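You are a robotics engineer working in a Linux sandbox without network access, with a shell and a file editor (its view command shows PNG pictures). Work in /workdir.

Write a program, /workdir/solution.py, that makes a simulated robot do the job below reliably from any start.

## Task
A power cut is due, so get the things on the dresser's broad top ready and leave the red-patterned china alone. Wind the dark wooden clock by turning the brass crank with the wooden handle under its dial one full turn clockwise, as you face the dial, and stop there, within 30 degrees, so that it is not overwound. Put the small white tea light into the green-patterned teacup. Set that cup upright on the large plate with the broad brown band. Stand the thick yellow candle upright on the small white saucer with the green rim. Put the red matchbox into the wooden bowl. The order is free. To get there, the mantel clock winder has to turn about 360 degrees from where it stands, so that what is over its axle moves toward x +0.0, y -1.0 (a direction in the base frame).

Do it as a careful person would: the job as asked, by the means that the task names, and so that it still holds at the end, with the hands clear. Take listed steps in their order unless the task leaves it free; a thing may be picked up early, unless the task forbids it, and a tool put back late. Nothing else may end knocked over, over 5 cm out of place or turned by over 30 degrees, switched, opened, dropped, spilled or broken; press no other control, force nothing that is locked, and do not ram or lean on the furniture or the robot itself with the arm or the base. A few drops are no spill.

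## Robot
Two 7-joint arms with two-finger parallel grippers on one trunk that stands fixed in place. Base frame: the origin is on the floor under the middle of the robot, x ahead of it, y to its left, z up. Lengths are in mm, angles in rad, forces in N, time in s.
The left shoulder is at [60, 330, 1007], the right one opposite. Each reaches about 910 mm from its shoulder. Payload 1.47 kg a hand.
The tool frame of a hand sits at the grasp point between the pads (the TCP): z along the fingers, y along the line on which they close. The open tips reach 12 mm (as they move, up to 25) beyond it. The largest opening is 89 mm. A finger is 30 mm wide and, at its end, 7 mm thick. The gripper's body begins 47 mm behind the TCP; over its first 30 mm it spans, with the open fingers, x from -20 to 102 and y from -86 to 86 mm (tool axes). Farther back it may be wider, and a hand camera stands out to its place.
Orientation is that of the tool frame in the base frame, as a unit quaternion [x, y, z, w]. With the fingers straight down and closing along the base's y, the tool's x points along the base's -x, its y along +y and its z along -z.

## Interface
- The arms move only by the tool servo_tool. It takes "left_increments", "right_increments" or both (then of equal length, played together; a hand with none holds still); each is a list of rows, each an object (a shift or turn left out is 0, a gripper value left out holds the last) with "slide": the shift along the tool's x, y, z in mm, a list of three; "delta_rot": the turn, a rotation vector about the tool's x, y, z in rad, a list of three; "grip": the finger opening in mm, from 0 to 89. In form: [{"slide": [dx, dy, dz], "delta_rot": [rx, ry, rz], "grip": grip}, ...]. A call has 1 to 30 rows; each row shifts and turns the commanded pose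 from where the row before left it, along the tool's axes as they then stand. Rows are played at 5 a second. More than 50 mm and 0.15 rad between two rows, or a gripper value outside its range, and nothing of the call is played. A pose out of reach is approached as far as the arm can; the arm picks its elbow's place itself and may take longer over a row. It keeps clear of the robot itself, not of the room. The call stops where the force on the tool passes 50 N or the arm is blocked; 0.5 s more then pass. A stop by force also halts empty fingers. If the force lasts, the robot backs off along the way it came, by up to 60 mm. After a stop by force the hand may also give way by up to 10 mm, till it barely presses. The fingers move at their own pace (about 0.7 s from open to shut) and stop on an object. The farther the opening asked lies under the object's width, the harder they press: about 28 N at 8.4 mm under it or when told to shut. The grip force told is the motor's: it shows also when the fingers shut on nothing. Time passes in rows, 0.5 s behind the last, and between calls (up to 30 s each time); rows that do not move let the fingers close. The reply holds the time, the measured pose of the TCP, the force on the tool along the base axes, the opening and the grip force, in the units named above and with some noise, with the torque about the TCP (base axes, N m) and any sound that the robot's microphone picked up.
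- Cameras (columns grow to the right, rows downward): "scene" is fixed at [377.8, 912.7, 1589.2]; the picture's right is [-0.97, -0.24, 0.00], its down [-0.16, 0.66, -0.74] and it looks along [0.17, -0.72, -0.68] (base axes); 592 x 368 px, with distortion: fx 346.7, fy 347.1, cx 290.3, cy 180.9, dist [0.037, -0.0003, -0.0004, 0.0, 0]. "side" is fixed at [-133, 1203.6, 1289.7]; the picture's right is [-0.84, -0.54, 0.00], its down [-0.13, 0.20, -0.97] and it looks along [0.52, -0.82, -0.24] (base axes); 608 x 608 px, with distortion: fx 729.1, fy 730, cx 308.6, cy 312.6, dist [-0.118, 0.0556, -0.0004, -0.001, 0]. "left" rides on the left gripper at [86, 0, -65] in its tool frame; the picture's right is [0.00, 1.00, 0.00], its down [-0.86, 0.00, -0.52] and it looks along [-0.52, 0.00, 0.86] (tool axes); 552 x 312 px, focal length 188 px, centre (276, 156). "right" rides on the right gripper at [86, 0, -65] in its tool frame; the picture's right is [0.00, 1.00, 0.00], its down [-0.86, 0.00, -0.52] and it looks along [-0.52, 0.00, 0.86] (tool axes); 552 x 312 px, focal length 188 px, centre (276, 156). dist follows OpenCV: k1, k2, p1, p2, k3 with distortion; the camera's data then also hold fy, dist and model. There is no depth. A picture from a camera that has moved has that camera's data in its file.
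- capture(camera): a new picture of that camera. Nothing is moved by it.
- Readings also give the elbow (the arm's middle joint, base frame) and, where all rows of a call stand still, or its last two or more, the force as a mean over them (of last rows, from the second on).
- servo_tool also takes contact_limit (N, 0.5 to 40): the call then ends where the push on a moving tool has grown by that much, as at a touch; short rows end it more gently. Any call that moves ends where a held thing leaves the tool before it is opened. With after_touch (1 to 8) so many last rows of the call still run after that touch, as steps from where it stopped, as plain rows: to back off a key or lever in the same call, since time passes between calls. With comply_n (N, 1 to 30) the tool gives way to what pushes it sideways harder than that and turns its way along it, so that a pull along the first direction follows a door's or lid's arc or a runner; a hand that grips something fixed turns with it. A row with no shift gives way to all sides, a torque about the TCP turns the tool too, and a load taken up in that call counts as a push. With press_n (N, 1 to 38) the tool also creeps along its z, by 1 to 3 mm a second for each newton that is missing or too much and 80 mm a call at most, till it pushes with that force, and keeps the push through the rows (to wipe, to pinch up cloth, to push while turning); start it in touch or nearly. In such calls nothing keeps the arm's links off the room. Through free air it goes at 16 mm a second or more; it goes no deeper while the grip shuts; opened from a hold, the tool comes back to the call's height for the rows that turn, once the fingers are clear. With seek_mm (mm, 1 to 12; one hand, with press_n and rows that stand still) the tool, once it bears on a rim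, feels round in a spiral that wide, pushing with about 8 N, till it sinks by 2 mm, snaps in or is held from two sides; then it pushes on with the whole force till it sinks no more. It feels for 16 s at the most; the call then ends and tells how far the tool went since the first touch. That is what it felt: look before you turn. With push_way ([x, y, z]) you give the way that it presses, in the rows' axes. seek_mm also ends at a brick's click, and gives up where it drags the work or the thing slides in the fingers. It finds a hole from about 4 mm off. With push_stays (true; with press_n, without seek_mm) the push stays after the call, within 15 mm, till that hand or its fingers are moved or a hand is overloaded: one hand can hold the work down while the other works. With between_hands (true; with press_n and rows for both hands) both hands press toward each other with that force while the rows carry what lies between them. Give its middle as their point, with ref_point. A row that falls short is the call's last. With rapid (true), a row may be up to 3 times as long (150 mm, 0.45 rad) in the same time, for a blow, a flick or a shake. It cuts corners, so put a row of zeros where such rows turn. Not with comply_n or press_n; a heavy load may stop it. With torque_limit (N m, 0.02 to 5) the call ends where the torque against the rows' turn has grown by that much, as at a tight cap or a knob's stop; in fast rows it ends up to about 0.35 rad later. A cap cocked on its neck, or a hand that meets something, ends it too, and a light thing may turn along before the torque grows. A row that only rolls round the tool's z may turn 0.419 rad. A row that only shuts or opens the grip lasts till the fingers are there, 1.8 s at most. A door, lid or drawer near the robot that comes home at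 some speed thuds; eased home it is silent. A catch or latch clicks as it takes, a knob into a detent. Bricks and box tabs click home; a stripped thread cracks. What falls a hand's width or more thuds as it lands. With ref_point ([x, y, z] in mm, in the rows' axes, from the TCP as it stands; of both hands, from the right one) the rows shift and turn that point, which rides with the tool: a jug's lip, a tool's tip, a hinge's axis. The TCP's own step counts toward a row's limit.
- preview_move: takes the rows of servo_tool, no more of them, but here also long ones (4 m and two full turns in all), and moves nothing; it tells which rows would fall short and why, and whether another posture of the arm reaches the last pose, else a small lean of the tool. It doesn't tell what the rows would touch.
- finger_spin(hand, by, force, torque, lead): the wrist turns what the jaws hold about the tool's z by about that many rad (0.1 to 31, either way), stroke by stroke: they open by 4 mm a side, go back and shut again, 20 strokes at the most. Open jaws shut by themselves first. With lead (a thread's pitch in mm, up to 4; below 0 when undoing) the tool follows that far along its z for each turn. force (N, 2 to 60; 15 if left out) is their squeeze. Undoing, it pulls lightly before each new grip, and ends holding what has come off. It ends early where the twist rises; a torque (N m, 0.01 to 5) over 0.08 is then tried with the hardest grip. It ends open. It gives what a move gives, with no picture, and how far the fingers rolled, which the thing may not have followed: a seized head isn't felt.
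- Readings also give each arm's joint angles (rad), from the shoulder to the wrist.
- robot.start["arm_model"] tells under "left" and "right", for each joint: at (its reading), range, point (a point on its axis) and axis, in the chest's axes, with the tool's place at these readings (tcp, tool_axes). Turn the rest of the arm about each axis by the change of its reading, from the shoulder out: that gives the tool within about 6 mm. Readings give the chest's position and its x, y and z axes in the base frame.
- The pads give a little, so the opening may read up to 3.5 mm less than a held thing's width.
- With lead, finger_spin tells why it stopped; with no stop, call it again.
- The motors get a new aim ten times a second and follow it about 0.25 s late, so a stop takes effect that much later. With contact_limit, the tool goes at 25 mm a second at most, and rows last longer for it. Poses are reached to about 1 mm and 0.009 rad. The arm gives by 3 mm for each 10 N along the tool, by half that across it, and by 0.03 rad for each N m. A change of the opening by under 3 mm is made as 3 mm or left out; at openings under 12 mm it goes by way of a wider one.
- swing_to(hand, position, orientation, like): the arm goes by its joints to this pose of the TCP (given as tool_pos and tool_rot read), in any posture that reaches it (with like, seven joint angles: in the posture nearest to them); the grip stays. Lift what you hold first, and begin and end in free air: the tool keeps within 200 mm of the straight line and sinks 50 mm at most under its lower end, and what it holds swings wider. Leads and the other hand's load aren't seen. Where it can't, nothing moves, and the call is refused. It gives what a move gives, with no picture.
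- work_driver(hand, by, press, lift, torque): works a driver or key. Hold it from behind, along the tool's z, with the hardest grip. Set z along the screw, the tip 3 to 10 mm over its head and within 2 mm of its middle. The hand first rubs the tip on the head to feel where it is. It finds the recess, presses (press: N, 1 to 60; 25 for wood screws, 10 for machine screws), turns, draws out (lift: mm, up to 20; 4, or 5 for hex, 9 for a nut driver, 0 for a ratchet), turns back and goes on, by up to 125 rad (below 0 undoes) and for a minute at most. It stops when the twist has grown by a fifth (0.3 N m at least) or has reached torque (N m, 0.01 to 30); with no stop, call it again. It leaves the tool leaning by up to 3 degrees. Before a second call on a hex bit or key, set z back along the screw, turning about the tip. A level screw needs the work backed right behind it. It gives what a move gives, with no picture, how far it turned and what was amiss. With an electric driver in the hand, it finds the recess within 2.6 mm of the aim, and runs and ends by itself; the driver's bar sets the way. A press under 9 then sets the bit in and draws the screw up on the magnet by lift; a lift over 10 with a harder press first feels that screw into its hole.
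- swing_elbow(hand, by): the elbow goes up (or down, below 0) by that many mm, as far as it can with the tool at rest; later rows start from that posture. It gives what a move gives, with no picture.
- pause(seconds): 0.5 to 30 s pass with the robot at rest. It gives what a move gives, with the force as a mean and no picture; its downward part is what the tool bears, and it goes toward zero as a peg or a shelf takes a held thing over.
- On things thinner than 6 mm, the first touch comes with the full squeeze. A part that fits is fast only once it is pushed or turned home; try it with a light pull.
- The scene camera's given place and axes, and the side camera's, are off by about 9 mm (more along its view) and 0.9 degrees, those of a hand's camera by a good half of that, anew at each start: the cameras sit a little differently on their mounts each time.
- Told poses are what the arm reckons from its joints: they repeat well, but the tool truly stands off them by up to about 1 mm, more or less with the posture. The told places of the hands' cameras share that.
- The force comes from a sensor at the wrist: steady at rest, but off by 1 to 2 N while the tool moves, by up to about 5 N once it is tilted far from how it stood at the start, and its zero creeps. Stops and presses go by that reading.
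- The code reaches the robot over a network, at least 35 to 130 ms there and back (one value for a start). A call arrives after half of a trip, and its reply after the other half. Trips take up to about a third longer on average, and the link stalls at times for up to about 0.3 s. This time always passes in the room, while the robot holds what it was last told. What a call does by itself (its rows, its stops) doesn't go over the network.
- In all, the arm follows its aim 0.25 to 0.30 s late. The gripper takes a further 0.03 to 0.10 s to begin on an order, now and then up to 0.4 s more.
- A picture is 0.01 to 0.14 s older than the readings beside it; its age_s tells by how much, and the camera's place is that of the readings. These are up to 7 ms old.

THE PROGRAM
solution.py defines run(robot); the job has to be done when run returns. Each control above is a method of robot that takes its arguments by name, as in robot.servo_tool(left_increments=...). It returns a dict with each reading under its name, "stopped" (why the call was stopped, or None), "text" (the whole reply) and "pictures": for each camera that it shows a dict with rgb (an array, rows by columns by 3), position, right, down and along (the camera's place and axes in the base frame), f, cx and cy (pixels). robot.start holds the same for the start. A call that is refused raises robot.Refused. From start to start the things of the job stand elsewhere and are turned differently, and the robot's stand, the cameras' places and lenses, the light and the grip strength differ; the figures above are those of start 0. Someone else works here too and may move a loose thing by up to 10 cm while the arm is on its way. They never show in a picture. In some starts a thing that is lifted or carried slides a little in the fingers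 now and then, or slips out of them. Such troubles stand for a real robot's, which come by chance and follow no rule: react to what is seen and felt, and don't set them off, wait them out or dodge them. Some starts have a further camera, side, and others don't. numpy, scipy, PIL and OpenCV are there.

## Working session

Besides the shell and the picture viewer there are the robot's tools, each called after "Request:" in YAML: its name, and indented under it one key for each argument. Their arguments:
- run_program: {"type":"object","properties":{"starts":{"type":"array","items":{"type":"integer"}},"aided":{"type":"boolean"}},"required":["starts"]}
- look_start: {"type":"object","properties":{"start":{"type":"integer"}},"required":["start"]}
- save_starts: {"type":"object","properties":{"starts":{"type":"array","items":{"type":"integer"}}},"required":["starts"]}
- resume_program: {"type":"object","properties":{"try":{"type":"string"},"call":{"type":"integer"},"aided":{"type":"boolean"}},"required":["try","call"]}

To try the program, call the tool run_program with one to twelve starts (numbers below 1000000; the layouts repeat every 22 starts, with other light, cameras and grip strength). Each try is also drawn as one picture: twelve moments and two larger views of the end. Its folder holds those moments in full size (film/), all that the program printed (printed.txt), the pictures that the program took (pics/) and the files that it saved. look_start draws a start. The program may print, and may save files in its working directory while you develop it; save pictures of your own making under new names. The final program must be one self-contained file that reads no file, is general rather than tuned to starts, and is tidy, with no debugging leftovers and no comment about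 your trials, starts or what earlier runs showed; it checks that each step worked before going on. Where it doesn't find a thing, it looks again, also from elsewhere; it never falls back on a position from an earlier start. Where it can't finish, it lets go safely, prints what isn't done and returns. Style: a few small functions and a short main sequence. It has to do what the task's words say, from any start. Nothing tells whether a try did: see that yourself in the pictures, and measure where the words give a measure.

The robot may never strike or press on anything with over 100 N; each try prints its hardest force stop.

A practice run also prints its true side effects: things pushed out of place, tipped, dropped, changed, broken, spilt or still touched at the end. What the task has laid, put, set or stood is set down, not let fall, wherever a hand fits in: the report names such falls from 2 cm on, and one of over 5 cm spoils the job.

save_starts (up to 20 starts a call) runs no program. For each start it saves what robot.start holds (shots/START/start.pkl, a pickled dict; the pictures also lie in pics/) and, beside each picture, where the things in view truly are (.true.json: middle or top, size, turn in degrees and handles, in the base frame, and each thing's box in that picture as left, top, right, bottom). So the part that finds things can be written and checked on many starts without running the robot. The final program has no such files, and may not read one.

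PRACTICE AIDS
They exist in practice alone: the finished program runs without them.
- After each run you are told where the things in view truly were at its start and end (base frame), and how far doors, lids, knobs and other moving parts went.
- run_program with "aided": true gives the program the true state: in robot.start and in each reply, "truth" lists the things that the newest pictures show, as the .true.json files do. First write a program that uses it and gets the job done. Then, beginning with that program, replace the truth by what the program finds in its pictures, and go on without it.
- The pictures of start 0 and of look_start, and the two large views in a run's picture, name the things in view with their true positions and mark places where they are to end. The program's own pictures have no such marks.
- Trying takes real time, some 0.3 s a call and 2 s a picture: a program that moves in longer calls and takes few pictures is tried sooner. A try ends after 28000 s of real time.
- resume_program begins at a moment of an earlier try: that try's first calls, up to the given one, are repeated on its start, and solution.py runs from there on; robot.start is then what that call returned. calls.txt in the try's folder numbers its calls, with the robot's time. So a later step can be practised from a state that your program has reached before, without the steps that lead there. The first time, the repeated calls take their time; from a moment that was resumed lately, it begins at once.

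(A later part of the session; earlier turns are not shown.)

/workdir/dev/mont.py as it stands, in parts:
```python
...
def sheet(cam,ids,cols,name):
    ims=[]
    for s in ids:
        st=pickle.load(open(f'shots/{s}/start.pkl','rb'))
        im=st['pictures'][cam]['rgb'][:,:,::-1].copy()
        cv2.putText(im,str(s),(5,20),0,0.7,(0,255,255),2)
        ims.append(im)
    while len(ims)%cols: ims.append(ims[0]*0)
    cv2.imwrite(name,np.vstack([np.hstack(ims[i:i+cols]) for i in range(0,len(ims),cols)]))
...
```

View /workdir/dev/scene_a.png

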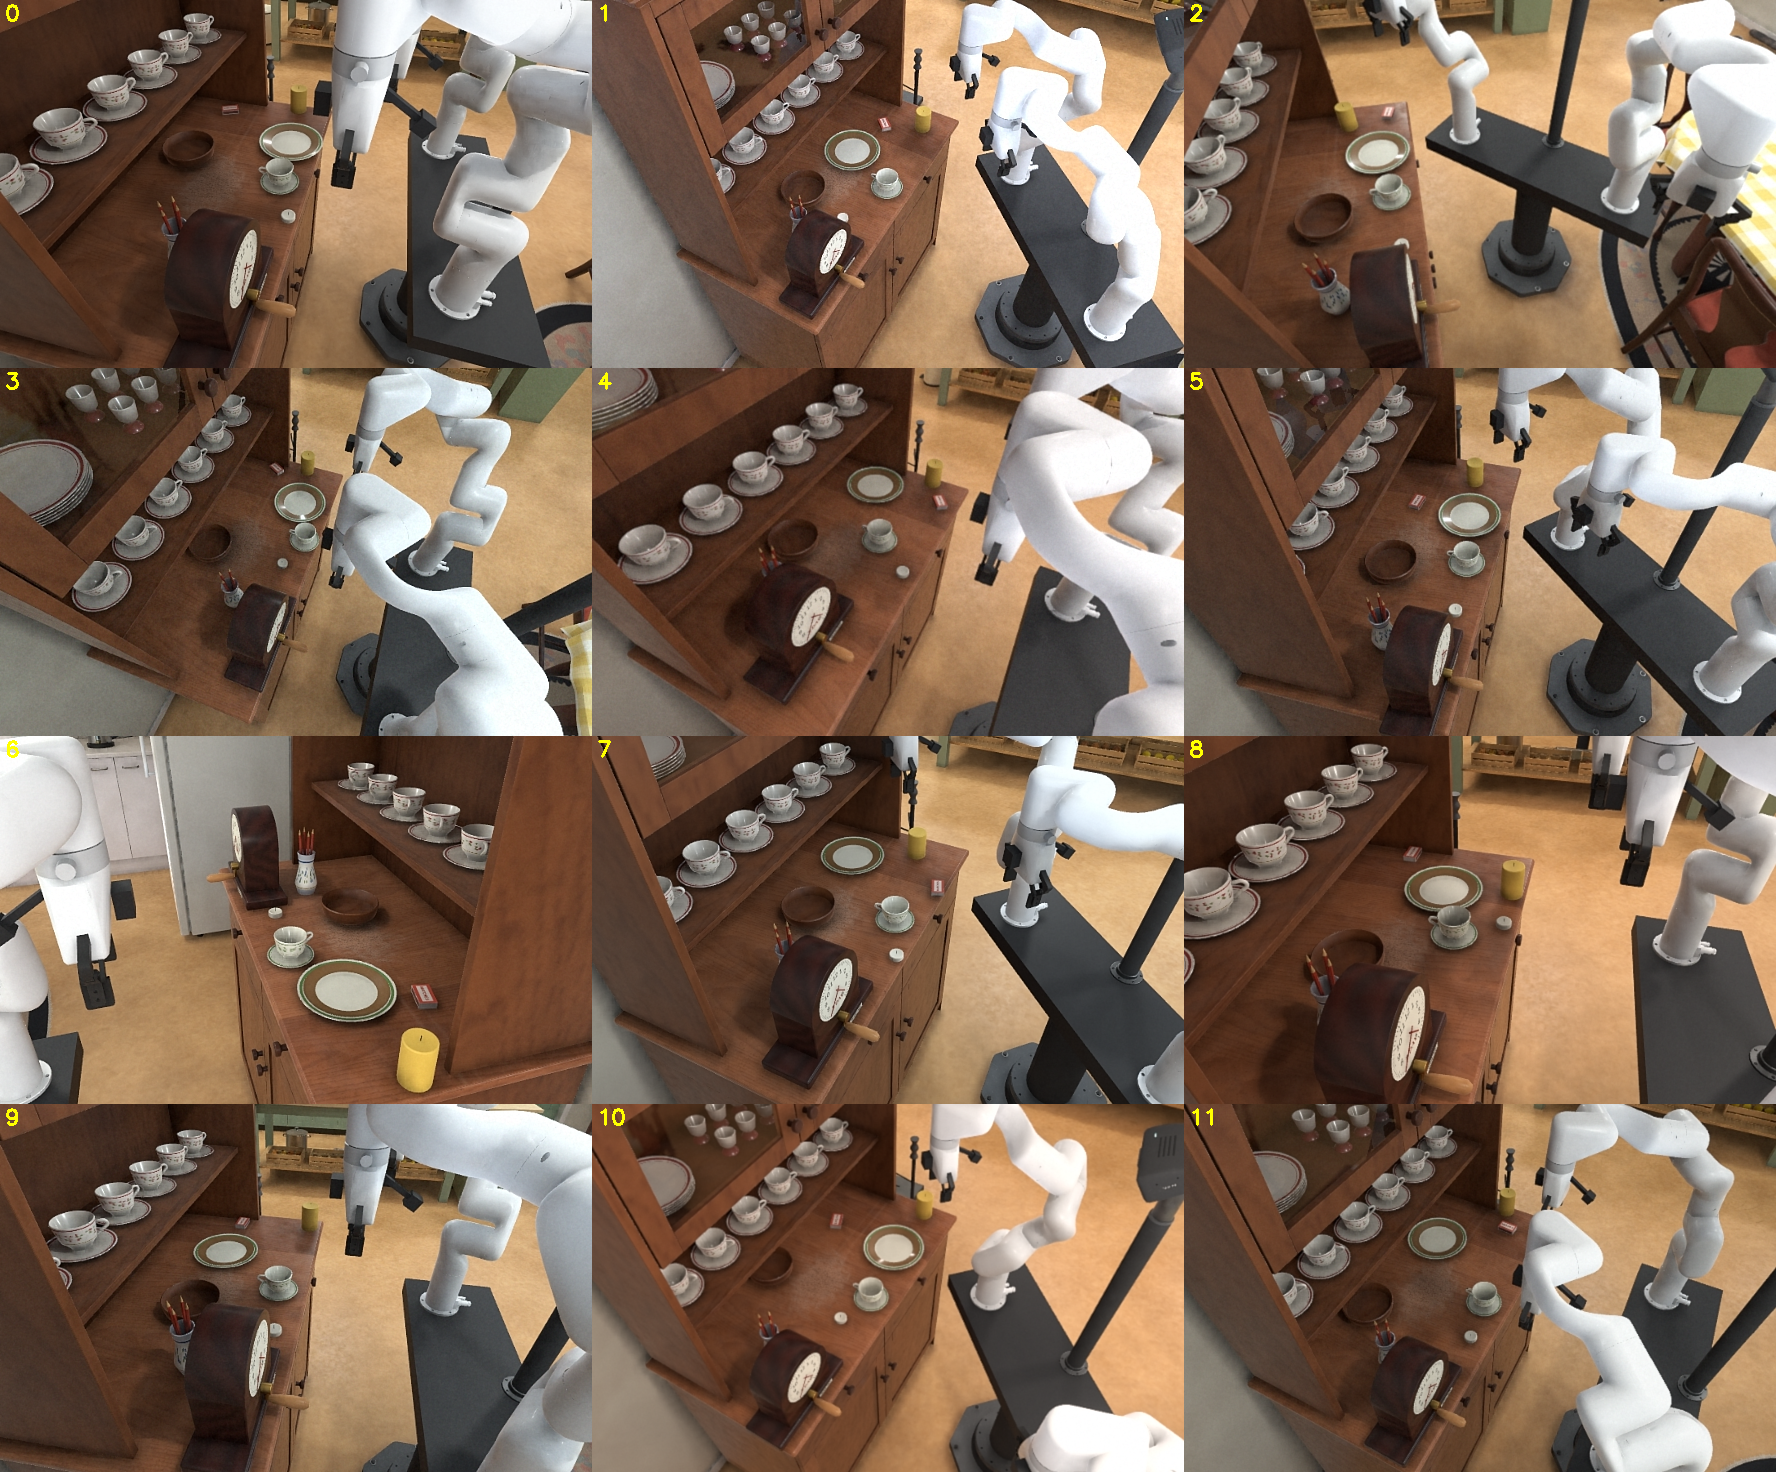

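View /workdir/dev/scene_b.png

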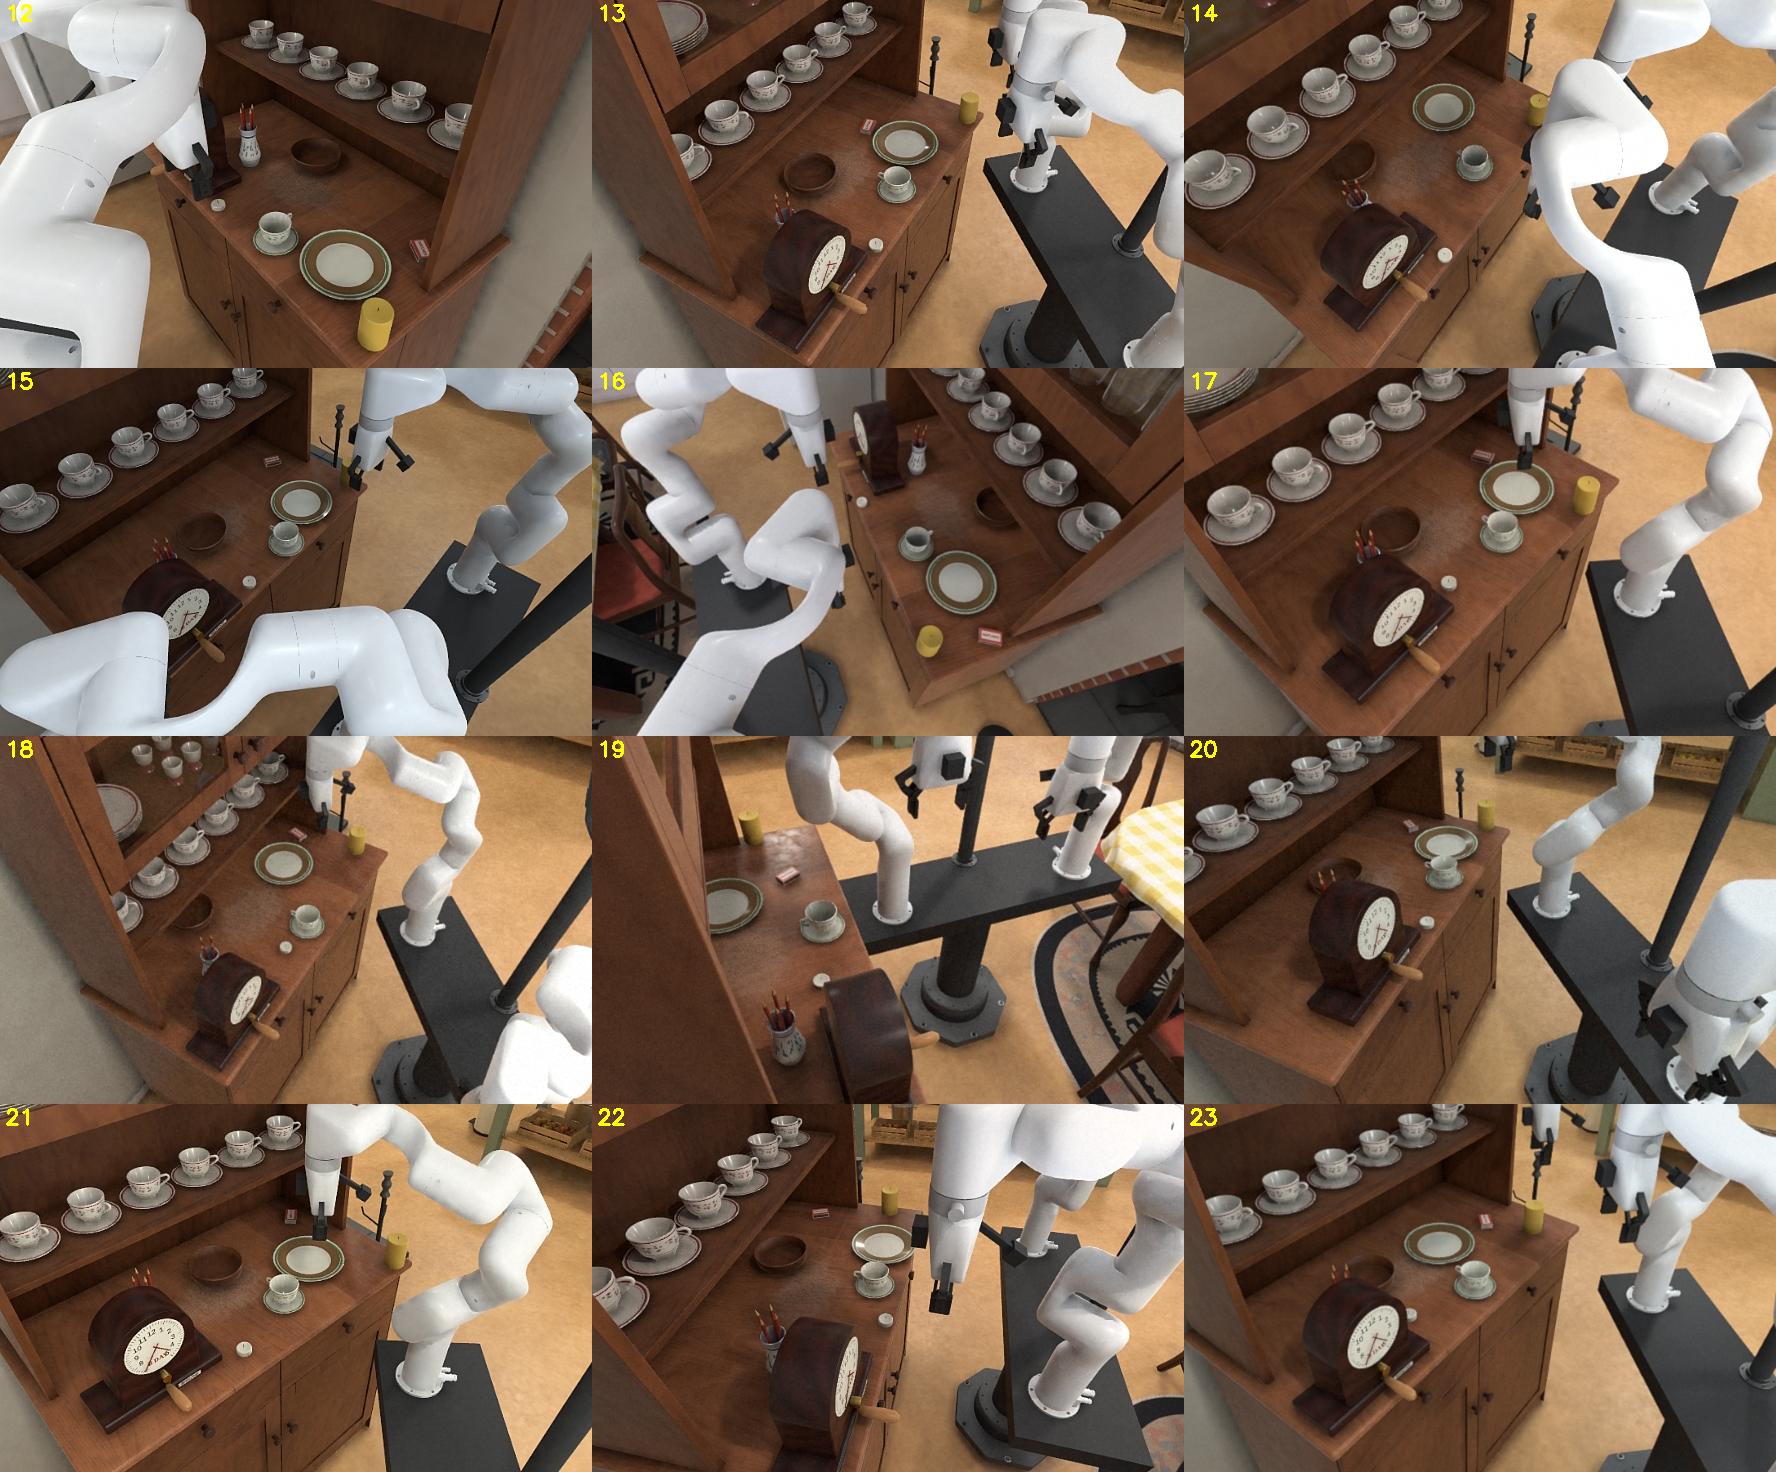

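View /workdir/dev/right_a.png

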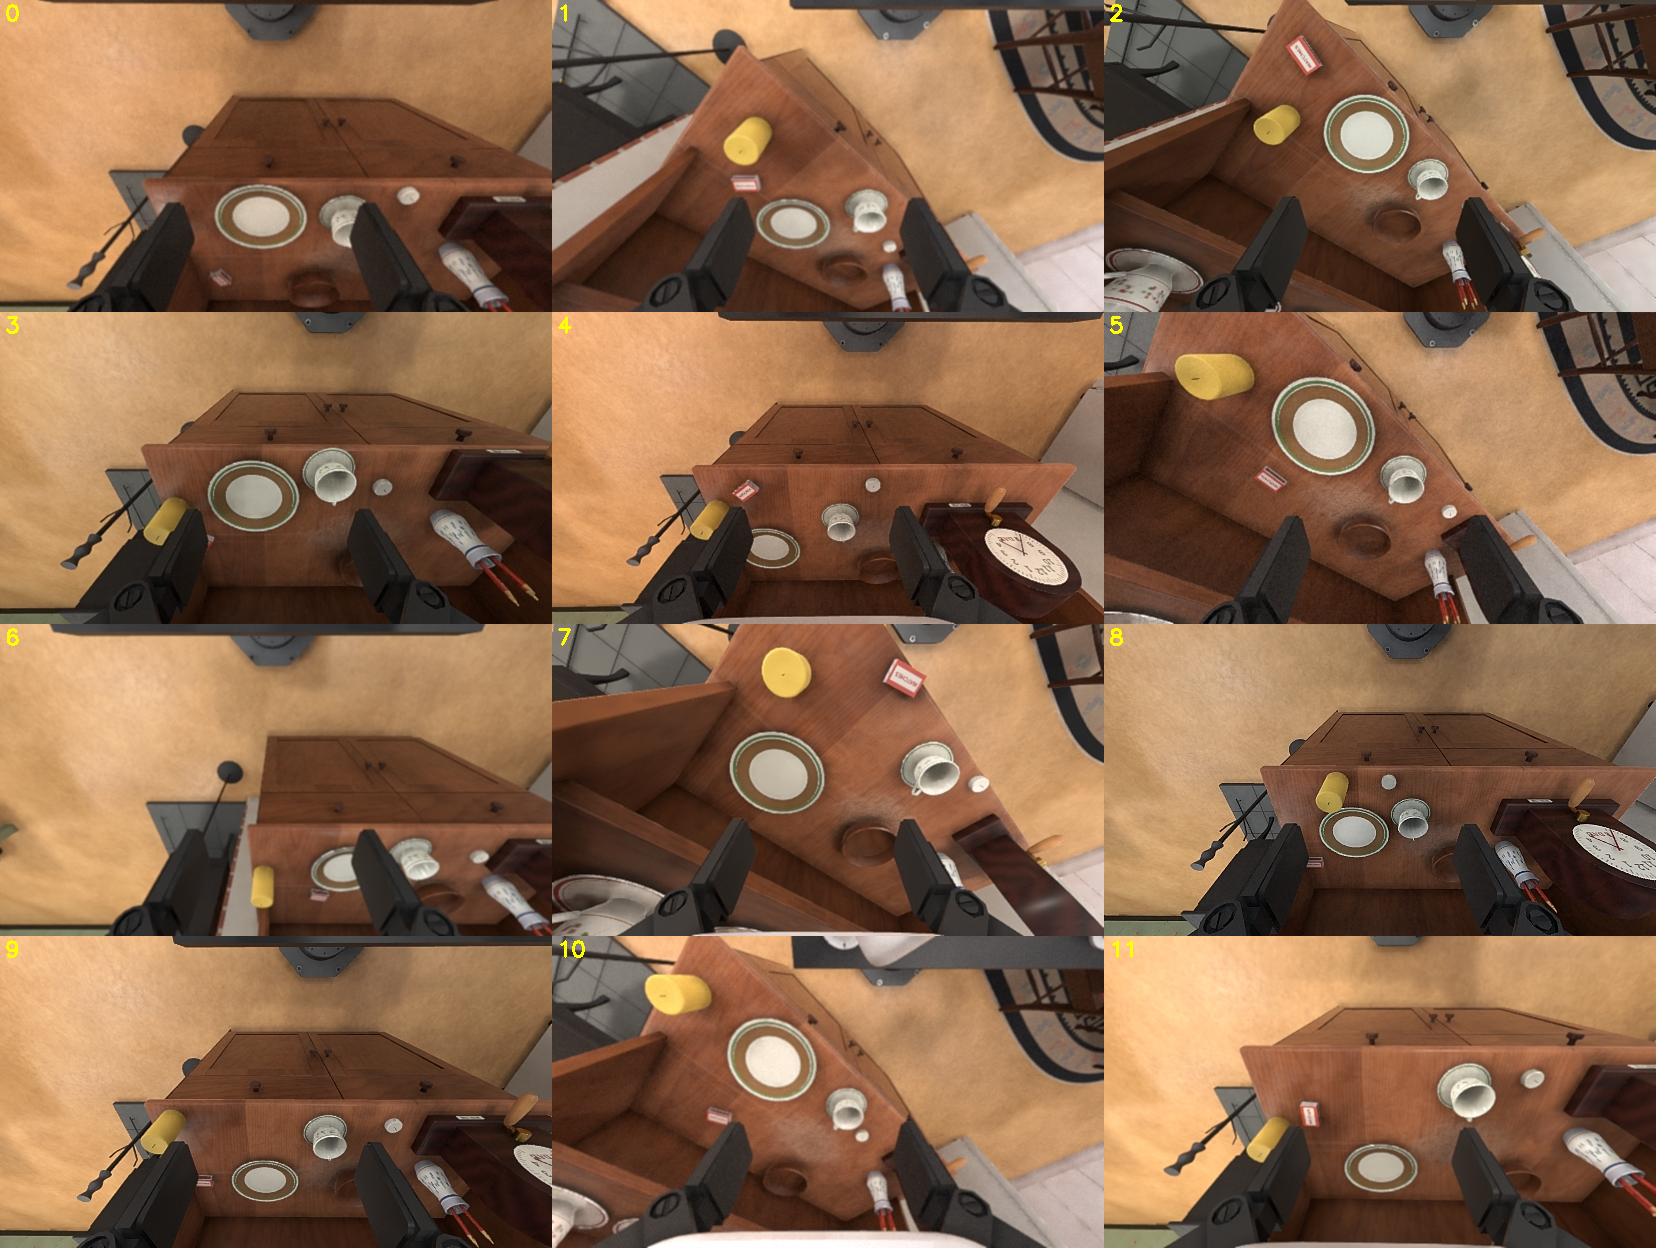

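View /workdir/dev/side_a.png

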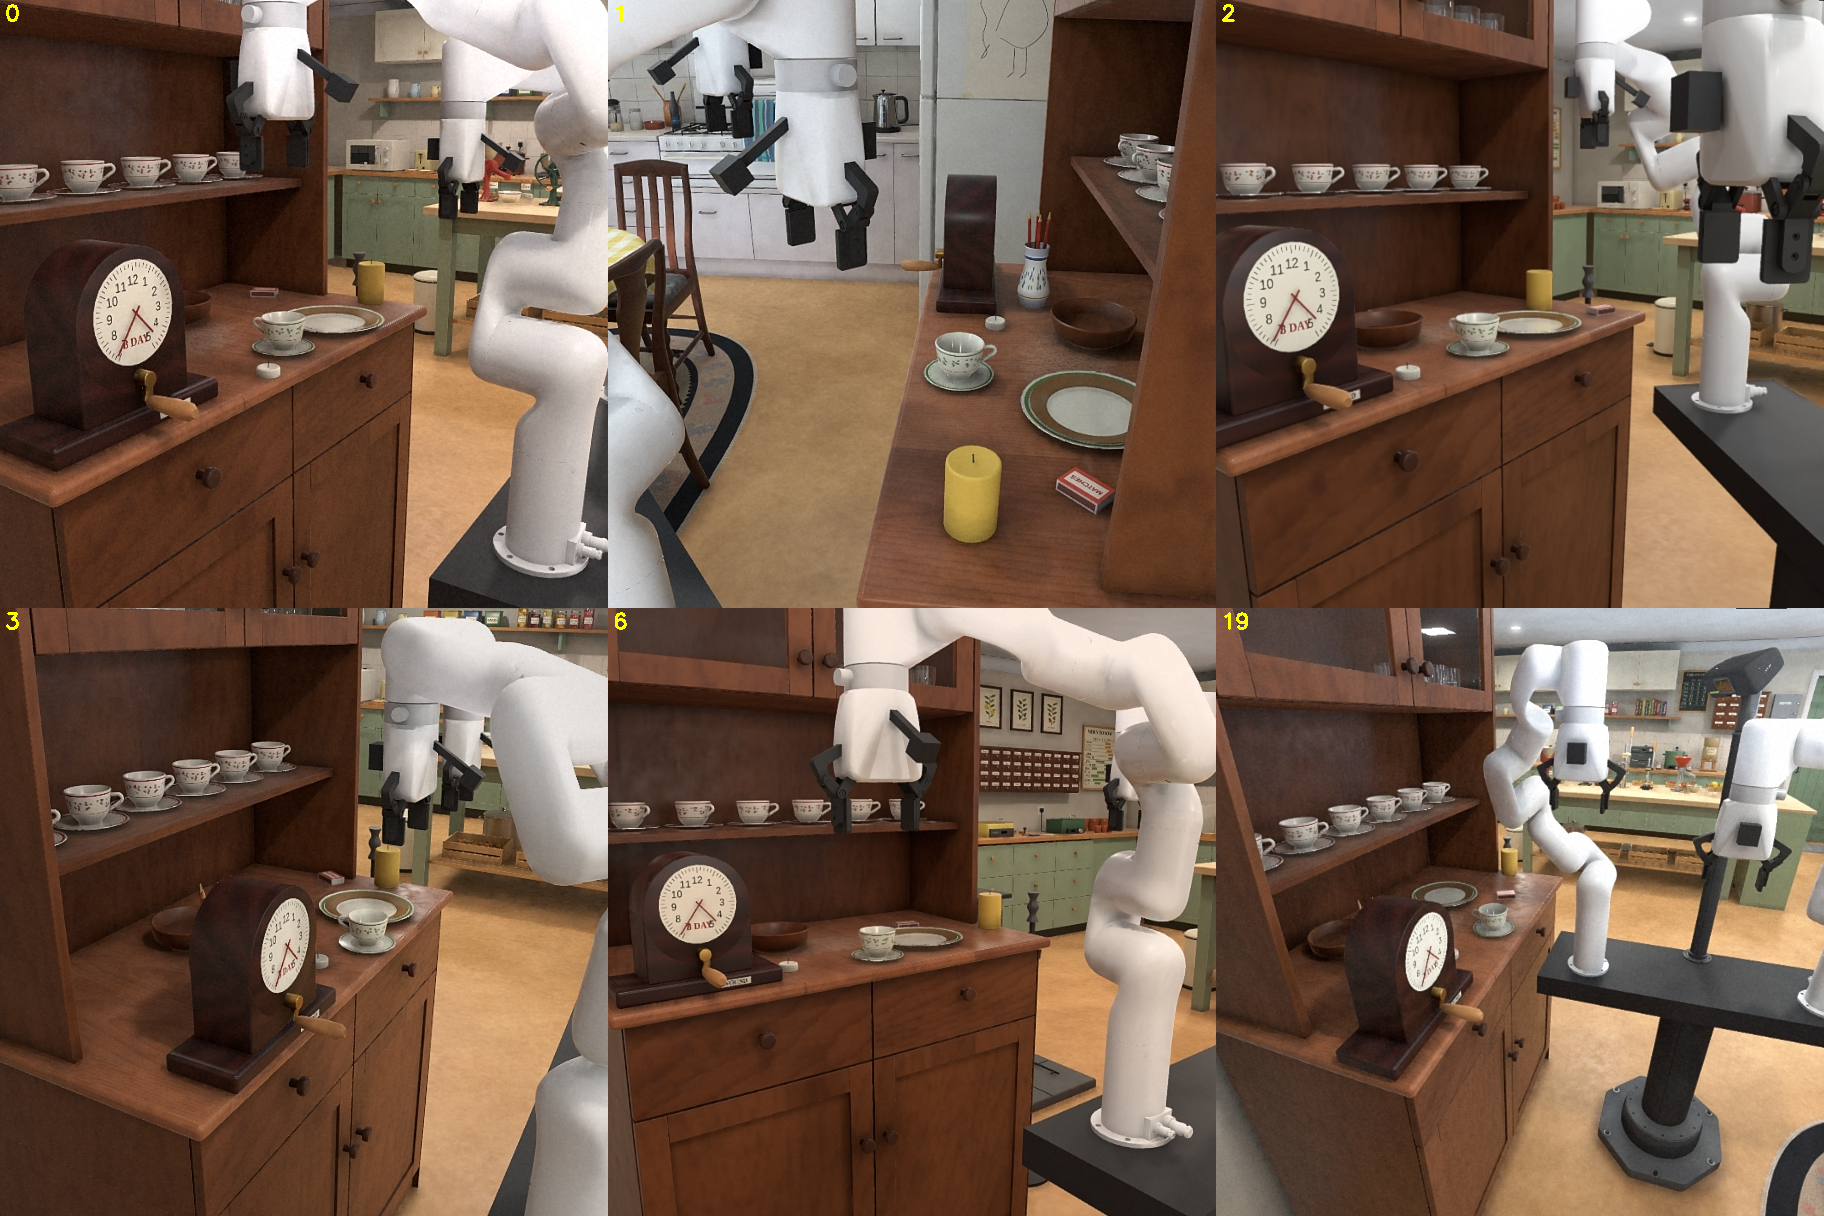

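```bash
cd /workdir; cat > dev/common.py <<'E'
import pickle,json,glob,numpy as np,cv2
def load(s):
    st=pickle.load(open(f'/workdir/shots/{s}/start.pkl','rb'))
    T={};A=[]
    for f in glob.glob(f'/workdir/shots/{s}/pics/*.true.json'):
        for t in json.load(open(f))['things']:
            A.append(t)
            if t['centre'][2]<1100: T[t['name']]=t
    w=T['mantel clock winder']
    a=np.array(w['axis'],float);a/=np.linalg.norm(a)
    R=np.array([a,np.cross([0,0,1],a),[0,0,1]]).T
    o=np.array(w['pivot'],float);o[2]=0
    return st,T,A,o,R
def proj(p,P):
    P=np.atleast_2d(P)-p['position']
    z=P@p['along'];x=P@p['right']/z;y=P@p['down']/z
    if 'dist' in p:
        k1,k2,p1,p2,k3=p['dist'];r=x*x+y*y
        g=1+k1*r+k2*r*r+k3*r**3
        x,y=x*g+2*p1*x*y+p2*(r+2*x*x),y*g+p1*(r+2*y*y)+2*p2*x*y
    return np.c_[p['cx']+p['f']*x,p['cy']+p.get('fy',p['f'])*y],z
def ray(p,uv):
    uv=np.atleast_2d(np.array(uv,float))
    K=np.array([[p['f'],0,p['cx']],[0,p.get('fy',p['f']),p['cy']],[0,0,1]])
    xy=cv2.undistortPoints(uv[:,None],K,np.array(p.get('dist',[0]*5),float))[:,0]
    d=xy[:,:1]*p['right']+xy[:,1:]*p['down']+p['along']
    return d/np.linalg.norm(d,axis=1)[:,None]
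E
cat > dev/list2.py <<'E'
from common import *
names=['tea light','teacup','saucer','brown-rimmed plate','candle','matchbox','wooden dish']
print(names)
oth=set()
for s in range(22):
    st,T,A,o,R=load(s)
    yaw=np.degrees(np.arctan2(R[1,0],R[0,0]))
    f=lambda p:((np.array(p)-o)@R).round().astype(int)[:2].tolist()
    print(s,round(yaw),'L',f([60,330,0]),'R',f([60,-330,0]),'|',*[f(T[n]['centre']) for n in names], round(T['matchbox']['yaw']-yaw)%180,round(T['teacup']['yaw']-yaw), round(T['wooden dish']['yaw']-yaw)%180)
    for t in A:
        if t['name'] not in names or t['centre'][2]>1100:
            oth.add((t['name'],tuple(f(t['centre'])),t['centre'][2],str(t.get('size')),str(f(t['pivot'])+[t['pivot'][2]] if 'pivot' in t else ''),str([f(h)+[h[2]] for h in t.get('handles',[])])))
for x in sorted(oth):print(x)
E
cd dev; python3 list2.py
```

```text
['tea light', 'teacup', 'saucer', 'brown-rimmed plate', 'candle', 'matchbox', 'wooden dish']
0 0 L [-470, -250] R [-470, -910] | [-13, -268] [56, -393] [45, -395] [59, -587] [84, -799] [325, -721] [346, -439] 25 10 169
1 -45 L [-771, -359] R [-304, -826] | [107, -200] [56, -392] [45, -395] [244, -484] [71, -730] [208, -668] [282, -226] 136 10 97
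2 -45 L [-721, -357] R [-254, -824] | [28, -209] [57, -393] [45, -395] [79, -598] [178, -768] [36, -810] [226, -331] 75 10 164
3 0 L [-438, 100] R [-438, -560] | [86, -266] [56, -393] [45, -395] [120, -560] [152, -750] [281, -708] [358, -243] 150 10 99
4 0 L [-557, 100] R [-557, -560] | [-77, -311] [56, -393] [45, -395] [189, -632] [9, -752] [-59, -655] [269, -251] 128 10 146
5 -45 L [-721, -271] R [-254, -738] | [33, -216] [57, -393] [45, -396] [88, -598] [113, -779] [279, -617] [259, -322] 84 10 144
6 0 L [-570, -460] R [-570, -1120] | [61, -193] [56, -393] [45, -395] [120, -560] [144, -809] [266, -627] [252, -254] 77 10 15
7 -45 L [-721, -289] R [-254, -756] | [-17, -269] [57, -393] [45, -395] [298, -611] [115, -718] [-16, -576] [278, -310] 111 10 70
8 0 L [-527, 0] R [-527, -660] | [-63, -460] [56, -393] [45, -395] [120, -560] [-59, -594] [262, -708] [235, -237] 90 10 94
9 0 L [-470, 40] R [-470, -620] | [22, -225] [56, -393] [45, -395] [254, -558] [7, -783] [255, -756] [254, -267] 88 10 148
10 -45 L [-721, -243] R [-254, -709] | [86, -277] [57, -393] [46, -395] [87, -617] [74, -824] [332, -629] [396, -325] 114 10 4
11 0 L [-470, -175] R [-470, -835] | [22, -258] [56, -393] [45, -395] [318, -574] [164, -831] [120, -742] [349, -206] 176 10 79
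12 0 L [-470, 33] R [-470, -627] | [-1, -198] [56, -393] [45, -395] [120, -560] [34, -726] [291, -646] [338, -210] 58 10 178
13 -45 L [-721, -332] R [-255, -799] | [-8, -190] [55, -393] [45, -395] [117, -581] [1, -805] [262, -589] [281, -296] 104 10 46
14 0 L [-506, -100] R [-506, -760] | [-56, -118] [56, -393] [45, -395] [266, -523] [-10, -666] [-16, -757] [345, -175] 83 10 176
15 0 L [-435, -100] R [-435, -760] | [30, -213] [56, -393] [45, -395] [120, -560] [59, -751] [345, -660] [258, -242] 59 10 115
16 0 L [-510, -200] R [-510, -860] | [-60, -160] [56, -393] [45, -395] [120, -560] [-55, -699] [116, -739] [359, -362] 147 10 112
17 -45 L [-767, -105] R [-300, -571] | [52, -194] [57, -393] [46, -395] [120, -560] [-60, -624] [276, -599] [262, -209] 19 10 178
18 -45 L [-721, -217] R [-254, -684] | [56, -281] [57, -393] [45, -395] [255, -588] [71, -795] [293, -745] [390, -223] 166 10 137
19 -90 L [-860, -546] R [-200, -546] | [88, -226] [56, -393] [45, -395] [279, -550] [162, -832] [94, -615] [370, -173] 27 10 61
20 -45 L [-721, -118] R [-254, -585] | [-1, -194] [57, -393] [45, -395] [120, -560] [49, -732] [292, -614] [323, -245] 147 10 140
21 -45 L [-771, -105] R [-304, -571] | [-21, -204] [57, -393] [45, -395] [120, -560] [-54, -739] [315, -669] [255, -324] 133 10 76
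('dresser right glass door', (215, -611), 1626.0, 'None', '[207, -838, 1452.0]', '[[182, -413, 1530.0]]')
('drinking glass', (315, -758), 1520.0, '[72.0, 68.0, 100.0]', '', '[]')
('drinking glass', (315, -690), 1520.0, '[72.0, 68.0, 100.0]', '', '[]')
('drinking glass', (315, -673), 1520.0, '[72.0, 68.0, 100.0]', '', '[]')
('drinking glass', (315, -632), 1520.0, '[72.0, 68.0, 100.0]', '', '[]')
('drinking glass', (315, -605), 1520.0, '[72.0, 68.0, 100.0]', '', '[]')
('drinking glass', (315, -587), 1520.0, '[72.0, 68.0, 100.0]', '', '[]')
('drinking glass', (315, -547), 1520.0, '[72.0, 68.0, 100.0]', '', '[]')
('mantel clock', (50, 0), 1022.0, '[300.0, 120.0, 245.0]', '', '[]')
('mantel clock winder', (-47, 0), 951.0, 'None', '[0, 0, 974.0]', '[[-62, 0, 944.0]]')
('mantel clock winder', (-47, 0), 951.0, 'None', '[0, 0, 974.0]', '[[-62, 1, 944.0]]')
('mantel clock winder', (-46, -1), 951.0, 'None', '[0, 0, 974.0]', '[[-62, -1, 944.0]]')
('mantel clock winder', (-46, -1), 951.0, 'None', '[0, 0, 974.0]', '[[-62, 0, 944.0]]')
('mantel clock winder', (-46, 0), 951.0, 'None', '[0, 0, 974.0]', '[[-62, 0, 944.0]]')
('mantel clock winder', (-46, 1), 951.0, 'None', '[0, 0, 974.0]', '[[-62, 1, 944.0]]')
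('pencil', (172, -80), 993.0, '[7.0, 7.0, 175.0]', '', '[]')
('pencil', (185, -93), 993.0, '[7.0, 7.0, 175.0]', '', '[]')
('pencil', (185, -67), 993.0, '[7.0, 7.0, 175.0]', '', '[]')
('pencil', (198, -80), 993.0, '[7.0, 7.0, 175.0]', '', '[]')
('pencil vase', (185, -80), 963.0, '[66.0, 66.0, 126.0]', '', '[]')
('saucer', (335, -642), 1176.0, '[132.0, 132.0, 11.0]', '', '[]')
('saucer', (335, -498), 1176.0, '[132.0, 132.0, 11.0]', '', '[]')
('saucer', (335, -352), 1176.0, '[132.0, 132.0, 11.0]', '', '[]')
('saucer', (335, -208), 1176.0, '[132.0, 132.0, 11.0]', '', '[]')
('saucer', (339, -642), 1176.0, '[132.0, 132.0, 11.0]', '', '[]')
('saucer', (339, -498), 1176.0, '[132.0, 132.0, 11.0]', '', '[]')
('saucer', (339, -352), 1176.0, '[132.0, 132.0, 11.0]', '', '[]')
('saucer', (339, -208), 1176.0, '[132.0, 132.0, 11.0]', '', '[]')
('saucer', (385, -745), 1176.0, '[132.0, 132.0, 11.0]', '', '[]')
('saucer', (385, -705), 1176.0, '[132.0, 132.0, 11.0]', '', '[]')
('saucer', (385, -677), 1176.0, '[132.0, 132.0, 11.0]', '', '[]')
('saucer', (385, -613), 1176.0, '[132.0, 132.0, 11.0]', '', '[]')
('saucer', (385, -600), 1176.0, '[132.0, 132.0, 11.0]', '', '[]')
('saucer', (385, -559), 1176.0, '[132.0, 132.0, 11.0]', '', '[]')
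('saucer', (385, -532), 1176.0, '[132.0, 132.0, 11.0]', '', '[]')
('saucer', (385, -469), 1176.0, '[132.0, 132.0, 11.0]', '', '[]')
('saucer', (385, -415), 1176.0, '[132.0, 132.0, 11.0]', '', '[]')
('saucer', (385, -387), 1176.0, '[132.0, 132.0, 11.0]', '', '[]')
('teacup', (330, -652), 1202.0, '[100.0, 74.0, 57.0]', '', '[]')
('teacup', (330, -508), 1202.0, '[100.0, 74.0, 57.0]', '', '[]')
('teacup', (330, -362), 1202.0, '[100.0, 74.0, 57.0]', '', '[]')
('teacup', (330, -217), 1202.0, '[100.0, 74.0, 57.0]', '', '[]')
('teacup', (334, -652), 1202.0, '[100.0, 74.0, 57.0]', '', '[]')
('teacup', (334, -508), 1202.0, '[100.0, 74.0, 57.0]', '', '[]')
('teacup', (334, -362), 1202.0, '[100.0, 74.0, 57.0]', '', '[]')
('teacup', (334, -217), 1202.0, '[100.0, 74.0, 57.0]', '', '[]')
('teacup', (380, -754), 1202.0, '[100.0, 74.0, 57.0]', '', '[]')
('teacup', (380, -715), 1202.0, '[100.0, 74.0, 57.0]', '', '[]')
('teacup', (380, -687), 1202.0, '[100.0, 74.0, 57.0]', '', '[]')
('teacup', (380, -624), 1202.0, '[100.0, 74.0, 57.0]', '', '[]')
('teacup', (380, -610), 1202.0, '[100.0, 74.0, 57.0]', '', '[]')
('teacup', (380, -570), 1202.0, '[100.0, 74.0, 57.0]', '', '[]')
('teacup', (380, -542), 1202.0, '[100.0, 74.0, 57.0]', '', '[]')
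('teacup', (380, -479), 1202.0, '[100.0, 74.0, 57.0]', '', '[]')
('teacup', (380, -425), 1202.0, '[100.0, 74.0, 57.0]', '', '[]')
('teacup', (380, -397), 1202.0, '[100.0, 74.0, 57.0]', '', '[]')
```

```bash
cd /workdir/dev; cat > ortho.py <<'E'
from common import *
def ortho(p,o,R,z=900,res=3.0):
    us=np.arange(650,-250,-res);vs=np.arange(400,-1100,-res)
    V,U=np.meshgrid(vs,us)
    P=np.c_[U.ravel(),V.ravel(),np.full(U.size,z)]@R.T+o
    uv,d=proj(p,P); uv[d<10]=-100
    im=cv2.remap(p['rgb'][:,:,::-1],uv[:,0].reshape(U.shape).astype('f4'),uv[:,1].reshape(U.shape).astype('f4'),cv2.INTER_LINEAR)
    for u in range(-200,601,100):
        y=int((650-u)/res); cv2.line(im,(0,y),(8,y),(0,255,255)); cv2.putText(im,str(u),(10,y+3),0,.3,(0,255,255))
    for v in range(-1000,400,100):
        x=int((400-v)/res); cv2.line(im,(x,0),(x,8),(0,255,255)); cv2.putText(im,str(v),(x-10,18),0,.3,(0,255,255))
    return im
if __name__=='__main__':
  for s in range(22):
    st,T,A,o,R=load(s)
    print(s,sorted(set(tuple(((np.array(t['centre'])-o)@R).round()[:2].astype(int).tolist()) for t in A if t['centre'][2]>1100 and t['name'] in('saucer','drinking glass'))))
  ims=[]
  for s in [0,1,2,3,4,6,8,14,19]:
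    st,T,A,o,R=load(s)
    ims.append(np.hstack([ortho(st['pictures'][c],o,R) for c in['scene','right','left']]))
  cv2.imwrite('o.png',np.vstack(ims[:5]))
E
python3 ortho.py
```

```text
0 []
1 []
2 [(315, -758), (315, -673), (315, -587), (385, -745), (385, -600)]
3 []
4 []
5 [(385, -613), (385, -469)]
6 []
7 [(315, -690), (315, -605), (385, -677), (385, -532), (385, -387)]
8 []
9 []
10 []
11 []
12 []
13 []
14 []
15 []
16 []
17 [(339, -642), (339, -498), (339, -352), (339, -208)]
18 [(315, -632), (315, -547), (385, -705), (385, -559), (385, -415)]
19 []
20 []
21 [(335, -642), (335, -498), (335, -352), (335, -208)]
```

View /workdir/dev/o.png

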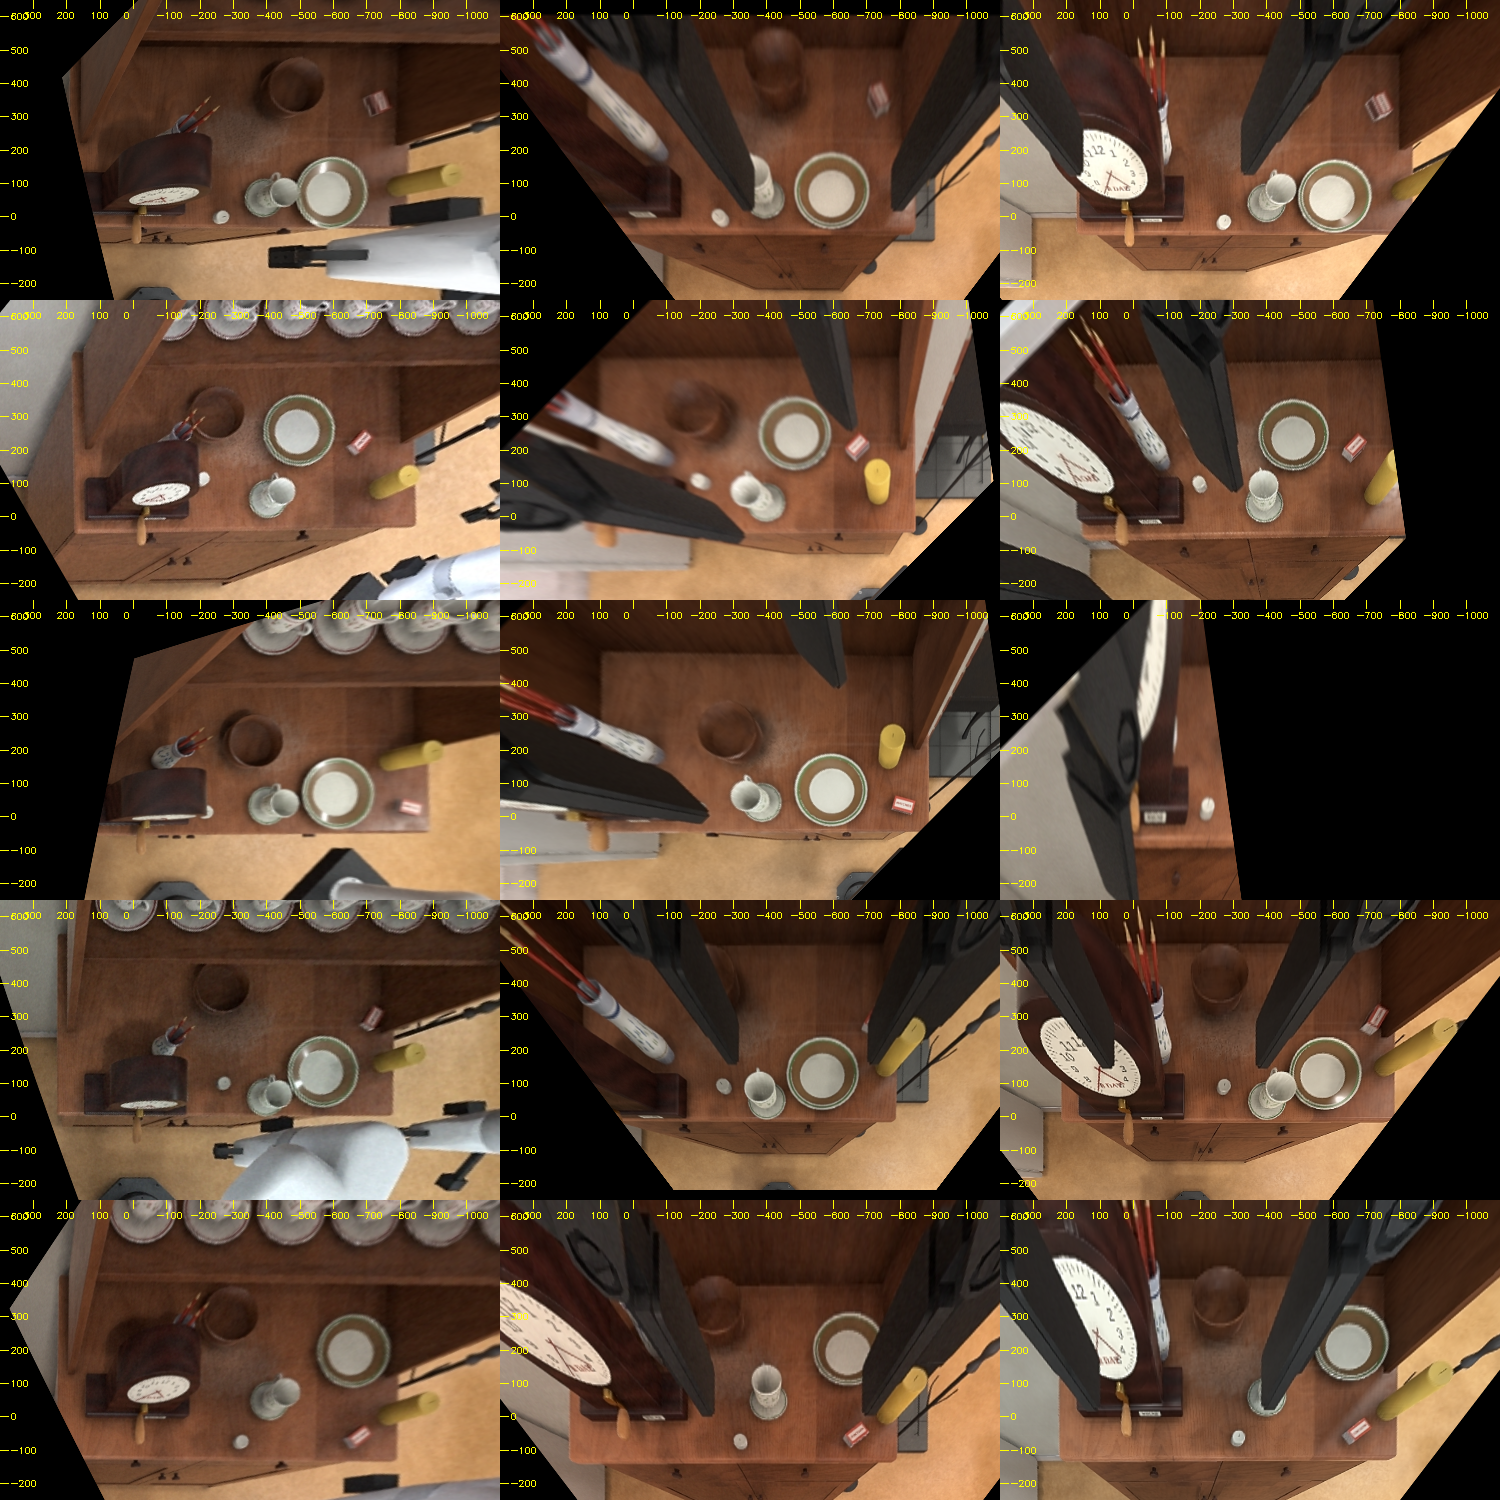

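```bash
cd /workdir; cat > dev/base0.py <<'E'
import numpy as np, pickle, time
from scipy.spatial.transform import Rotation as Rot
def pose(r,h): return np.array(r[h+'_tool_pos'],float),Rot.from_quat(r[h+'_tool_rot']).as_matrix()
def facing(az,tilt,roll=0):
    return Rot.from_euler('ZYZ',[az,180-tilt,roll],degrees=True).as_matrix()
class B:
    def __init__(s,robot):
        s.robot=robot; s.r=robot.start; s.log=[]
        s.cmd={h:pose(s.r,h) for h in('left','right')}
    def call(s,name,**k):
        t=time.time()
        r=getattr(s.robot,name)(**k)
        s.log.append((name,k,r))
        if 'left_tool_pos' in r or 'right_tool_pos' in r: s.r={**s.r,**r}
        print('##',name,round(time.time()-t,1),'t',r.get('t'),'stopped',r.get('stopped'),list(r.get('pictures',{})))
        return r
    def rows(s,h,poses,start=None):
        p0,R0=start or pose(s.r,h); out=[]
        for p,R in poses:
            out.append({'slide':(R0.T@(p-p0)).tolist(),'delta_rot':Rot.from_matrix(R0.T@R).as_rotvec().tolist()}); p0,R0=p,R
        return out
    def go(s,h,p,R=None,step=40,grip=None,**k):
        p0,R0=pose(s.r,h); p=np.array(p,float)
        if R is None:R=R0
        w=Rot.from_matrix(R0.T@R).as_rotvec()
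        n=max(1,int(np.ceil(max(np.linalg.norm(p-p0)/step,np.linalg.norm(w)/0.13))))
        rows=s.rows(h,[(p0+(p-p0)*i/n,R0@Rot.from_rotvec(w*i/n).as_matrix()) for i in range(1,n+1)])
        if grip is not None: rows[0]['grip']=grip
        for i in range(0,n,30): r=s.call('servo_tool',**{h+'_increments':rows[i:i+30]},**k)
        q,Q=pose(s.r,h); print('   err',(q-p).round(1),Rot.from_matrix(R.T@Q).as_rotvec().round(3),s.r[h+'_joint angles'],s.r[h+'_ft_force'],s.r[h+'_grip_width'])
        return r
    def grip(s,h,g):
        r=s.call('servo_tool',**{h+'_increments':[{'grip':g}]}); print('   grip',g,r[h+'_grip_width'],r[h+'_finger_force'],r[h+'_ft_force']); return r
    def save(s): pickle.dump((s.robot.start,s.log),open('log.pkl','wb'))
E
cat dev/base0.py > solution.py; cat >> solution.py <<'E'
def run(robot):
    b=B(robot)
    try:
        print([a for a in dir(robot) if a[0]!='_'])
        r=b.go('left',[350,500,1150],facing(0,0)); print(r['text']); print(list(r))
        r=b.call('capture',camera='left'); print(r['text']); print(list(r))
        r=b.call('preview_move',left_increments=[{'slide':[-700,0,0]}]); print(r['text']); print(list(r))
        r=b.call('pause',seconds=0.5); print(r['text'])
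        r=b.call('swing_to',hand='left',position=[400,580,1050],orientation=Rot.from_matrix(facing(0,30)).as_quat().tolist()); print(r['text'])
        b.call('capture',camera='left');b.call('capture',camera='side')
        b.go('left',[420,580,990],facing(0,30)); b.call('capture',camera='left')
        b.go('left',[400,500,1020],facing(30,20)); b.call('capture',camera='left')
        b.go('left',[430,400,1050],facing(0,0)); b.call('capture',camera='left')
        b.go('left',[517,312,960],facing(0,0)); b.call('capture',camera='left')
        b.go('left',[517,312,1020],facing(0,0))
        b.go('right',[400,-250,1150],facing(0,0))
        b.go('left',[573,185,1020],facing(0,0)); b.call('capture',camera='left'); b.call('capture',camera='side')
        b.go('left',[530,185,1000],facing(0,40)); b.call('capture',camera='left')
        b.go('left',[760,141,1030],facing(-10,35)); b.call('capture',camera='left'); b.call('capture',camera='side'); b.call('capture',camera='scene')
        b.go('left',[450,350,1150],facing(0,0))
        b.go('right',[589,-7,1030],facing(0,0)); b.call('capture',camera='right')
        b.go('right',[560,-219,1050],facing(0,20)); b.call('capture',camera='right')
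        b.go('right',[600,-100,1080],facing(0,30)); b.call('capture',camera='right')
        b.go('right',[780,-100,1000],facing(0,35)); b.call('capture',camera='right'); b.call('capture',camera='side')
        b.go('right',[600,-100,1080],facing(0,30))
        b.go('right',[500,-100,1100],facing(0,70)); b.call('capture',camera='right')
        for g in (60,38,20,0):
            b.grip('right',g); b.call('capture',camera='right')
    finally: b.save()
E
```

```text
(no output)
```

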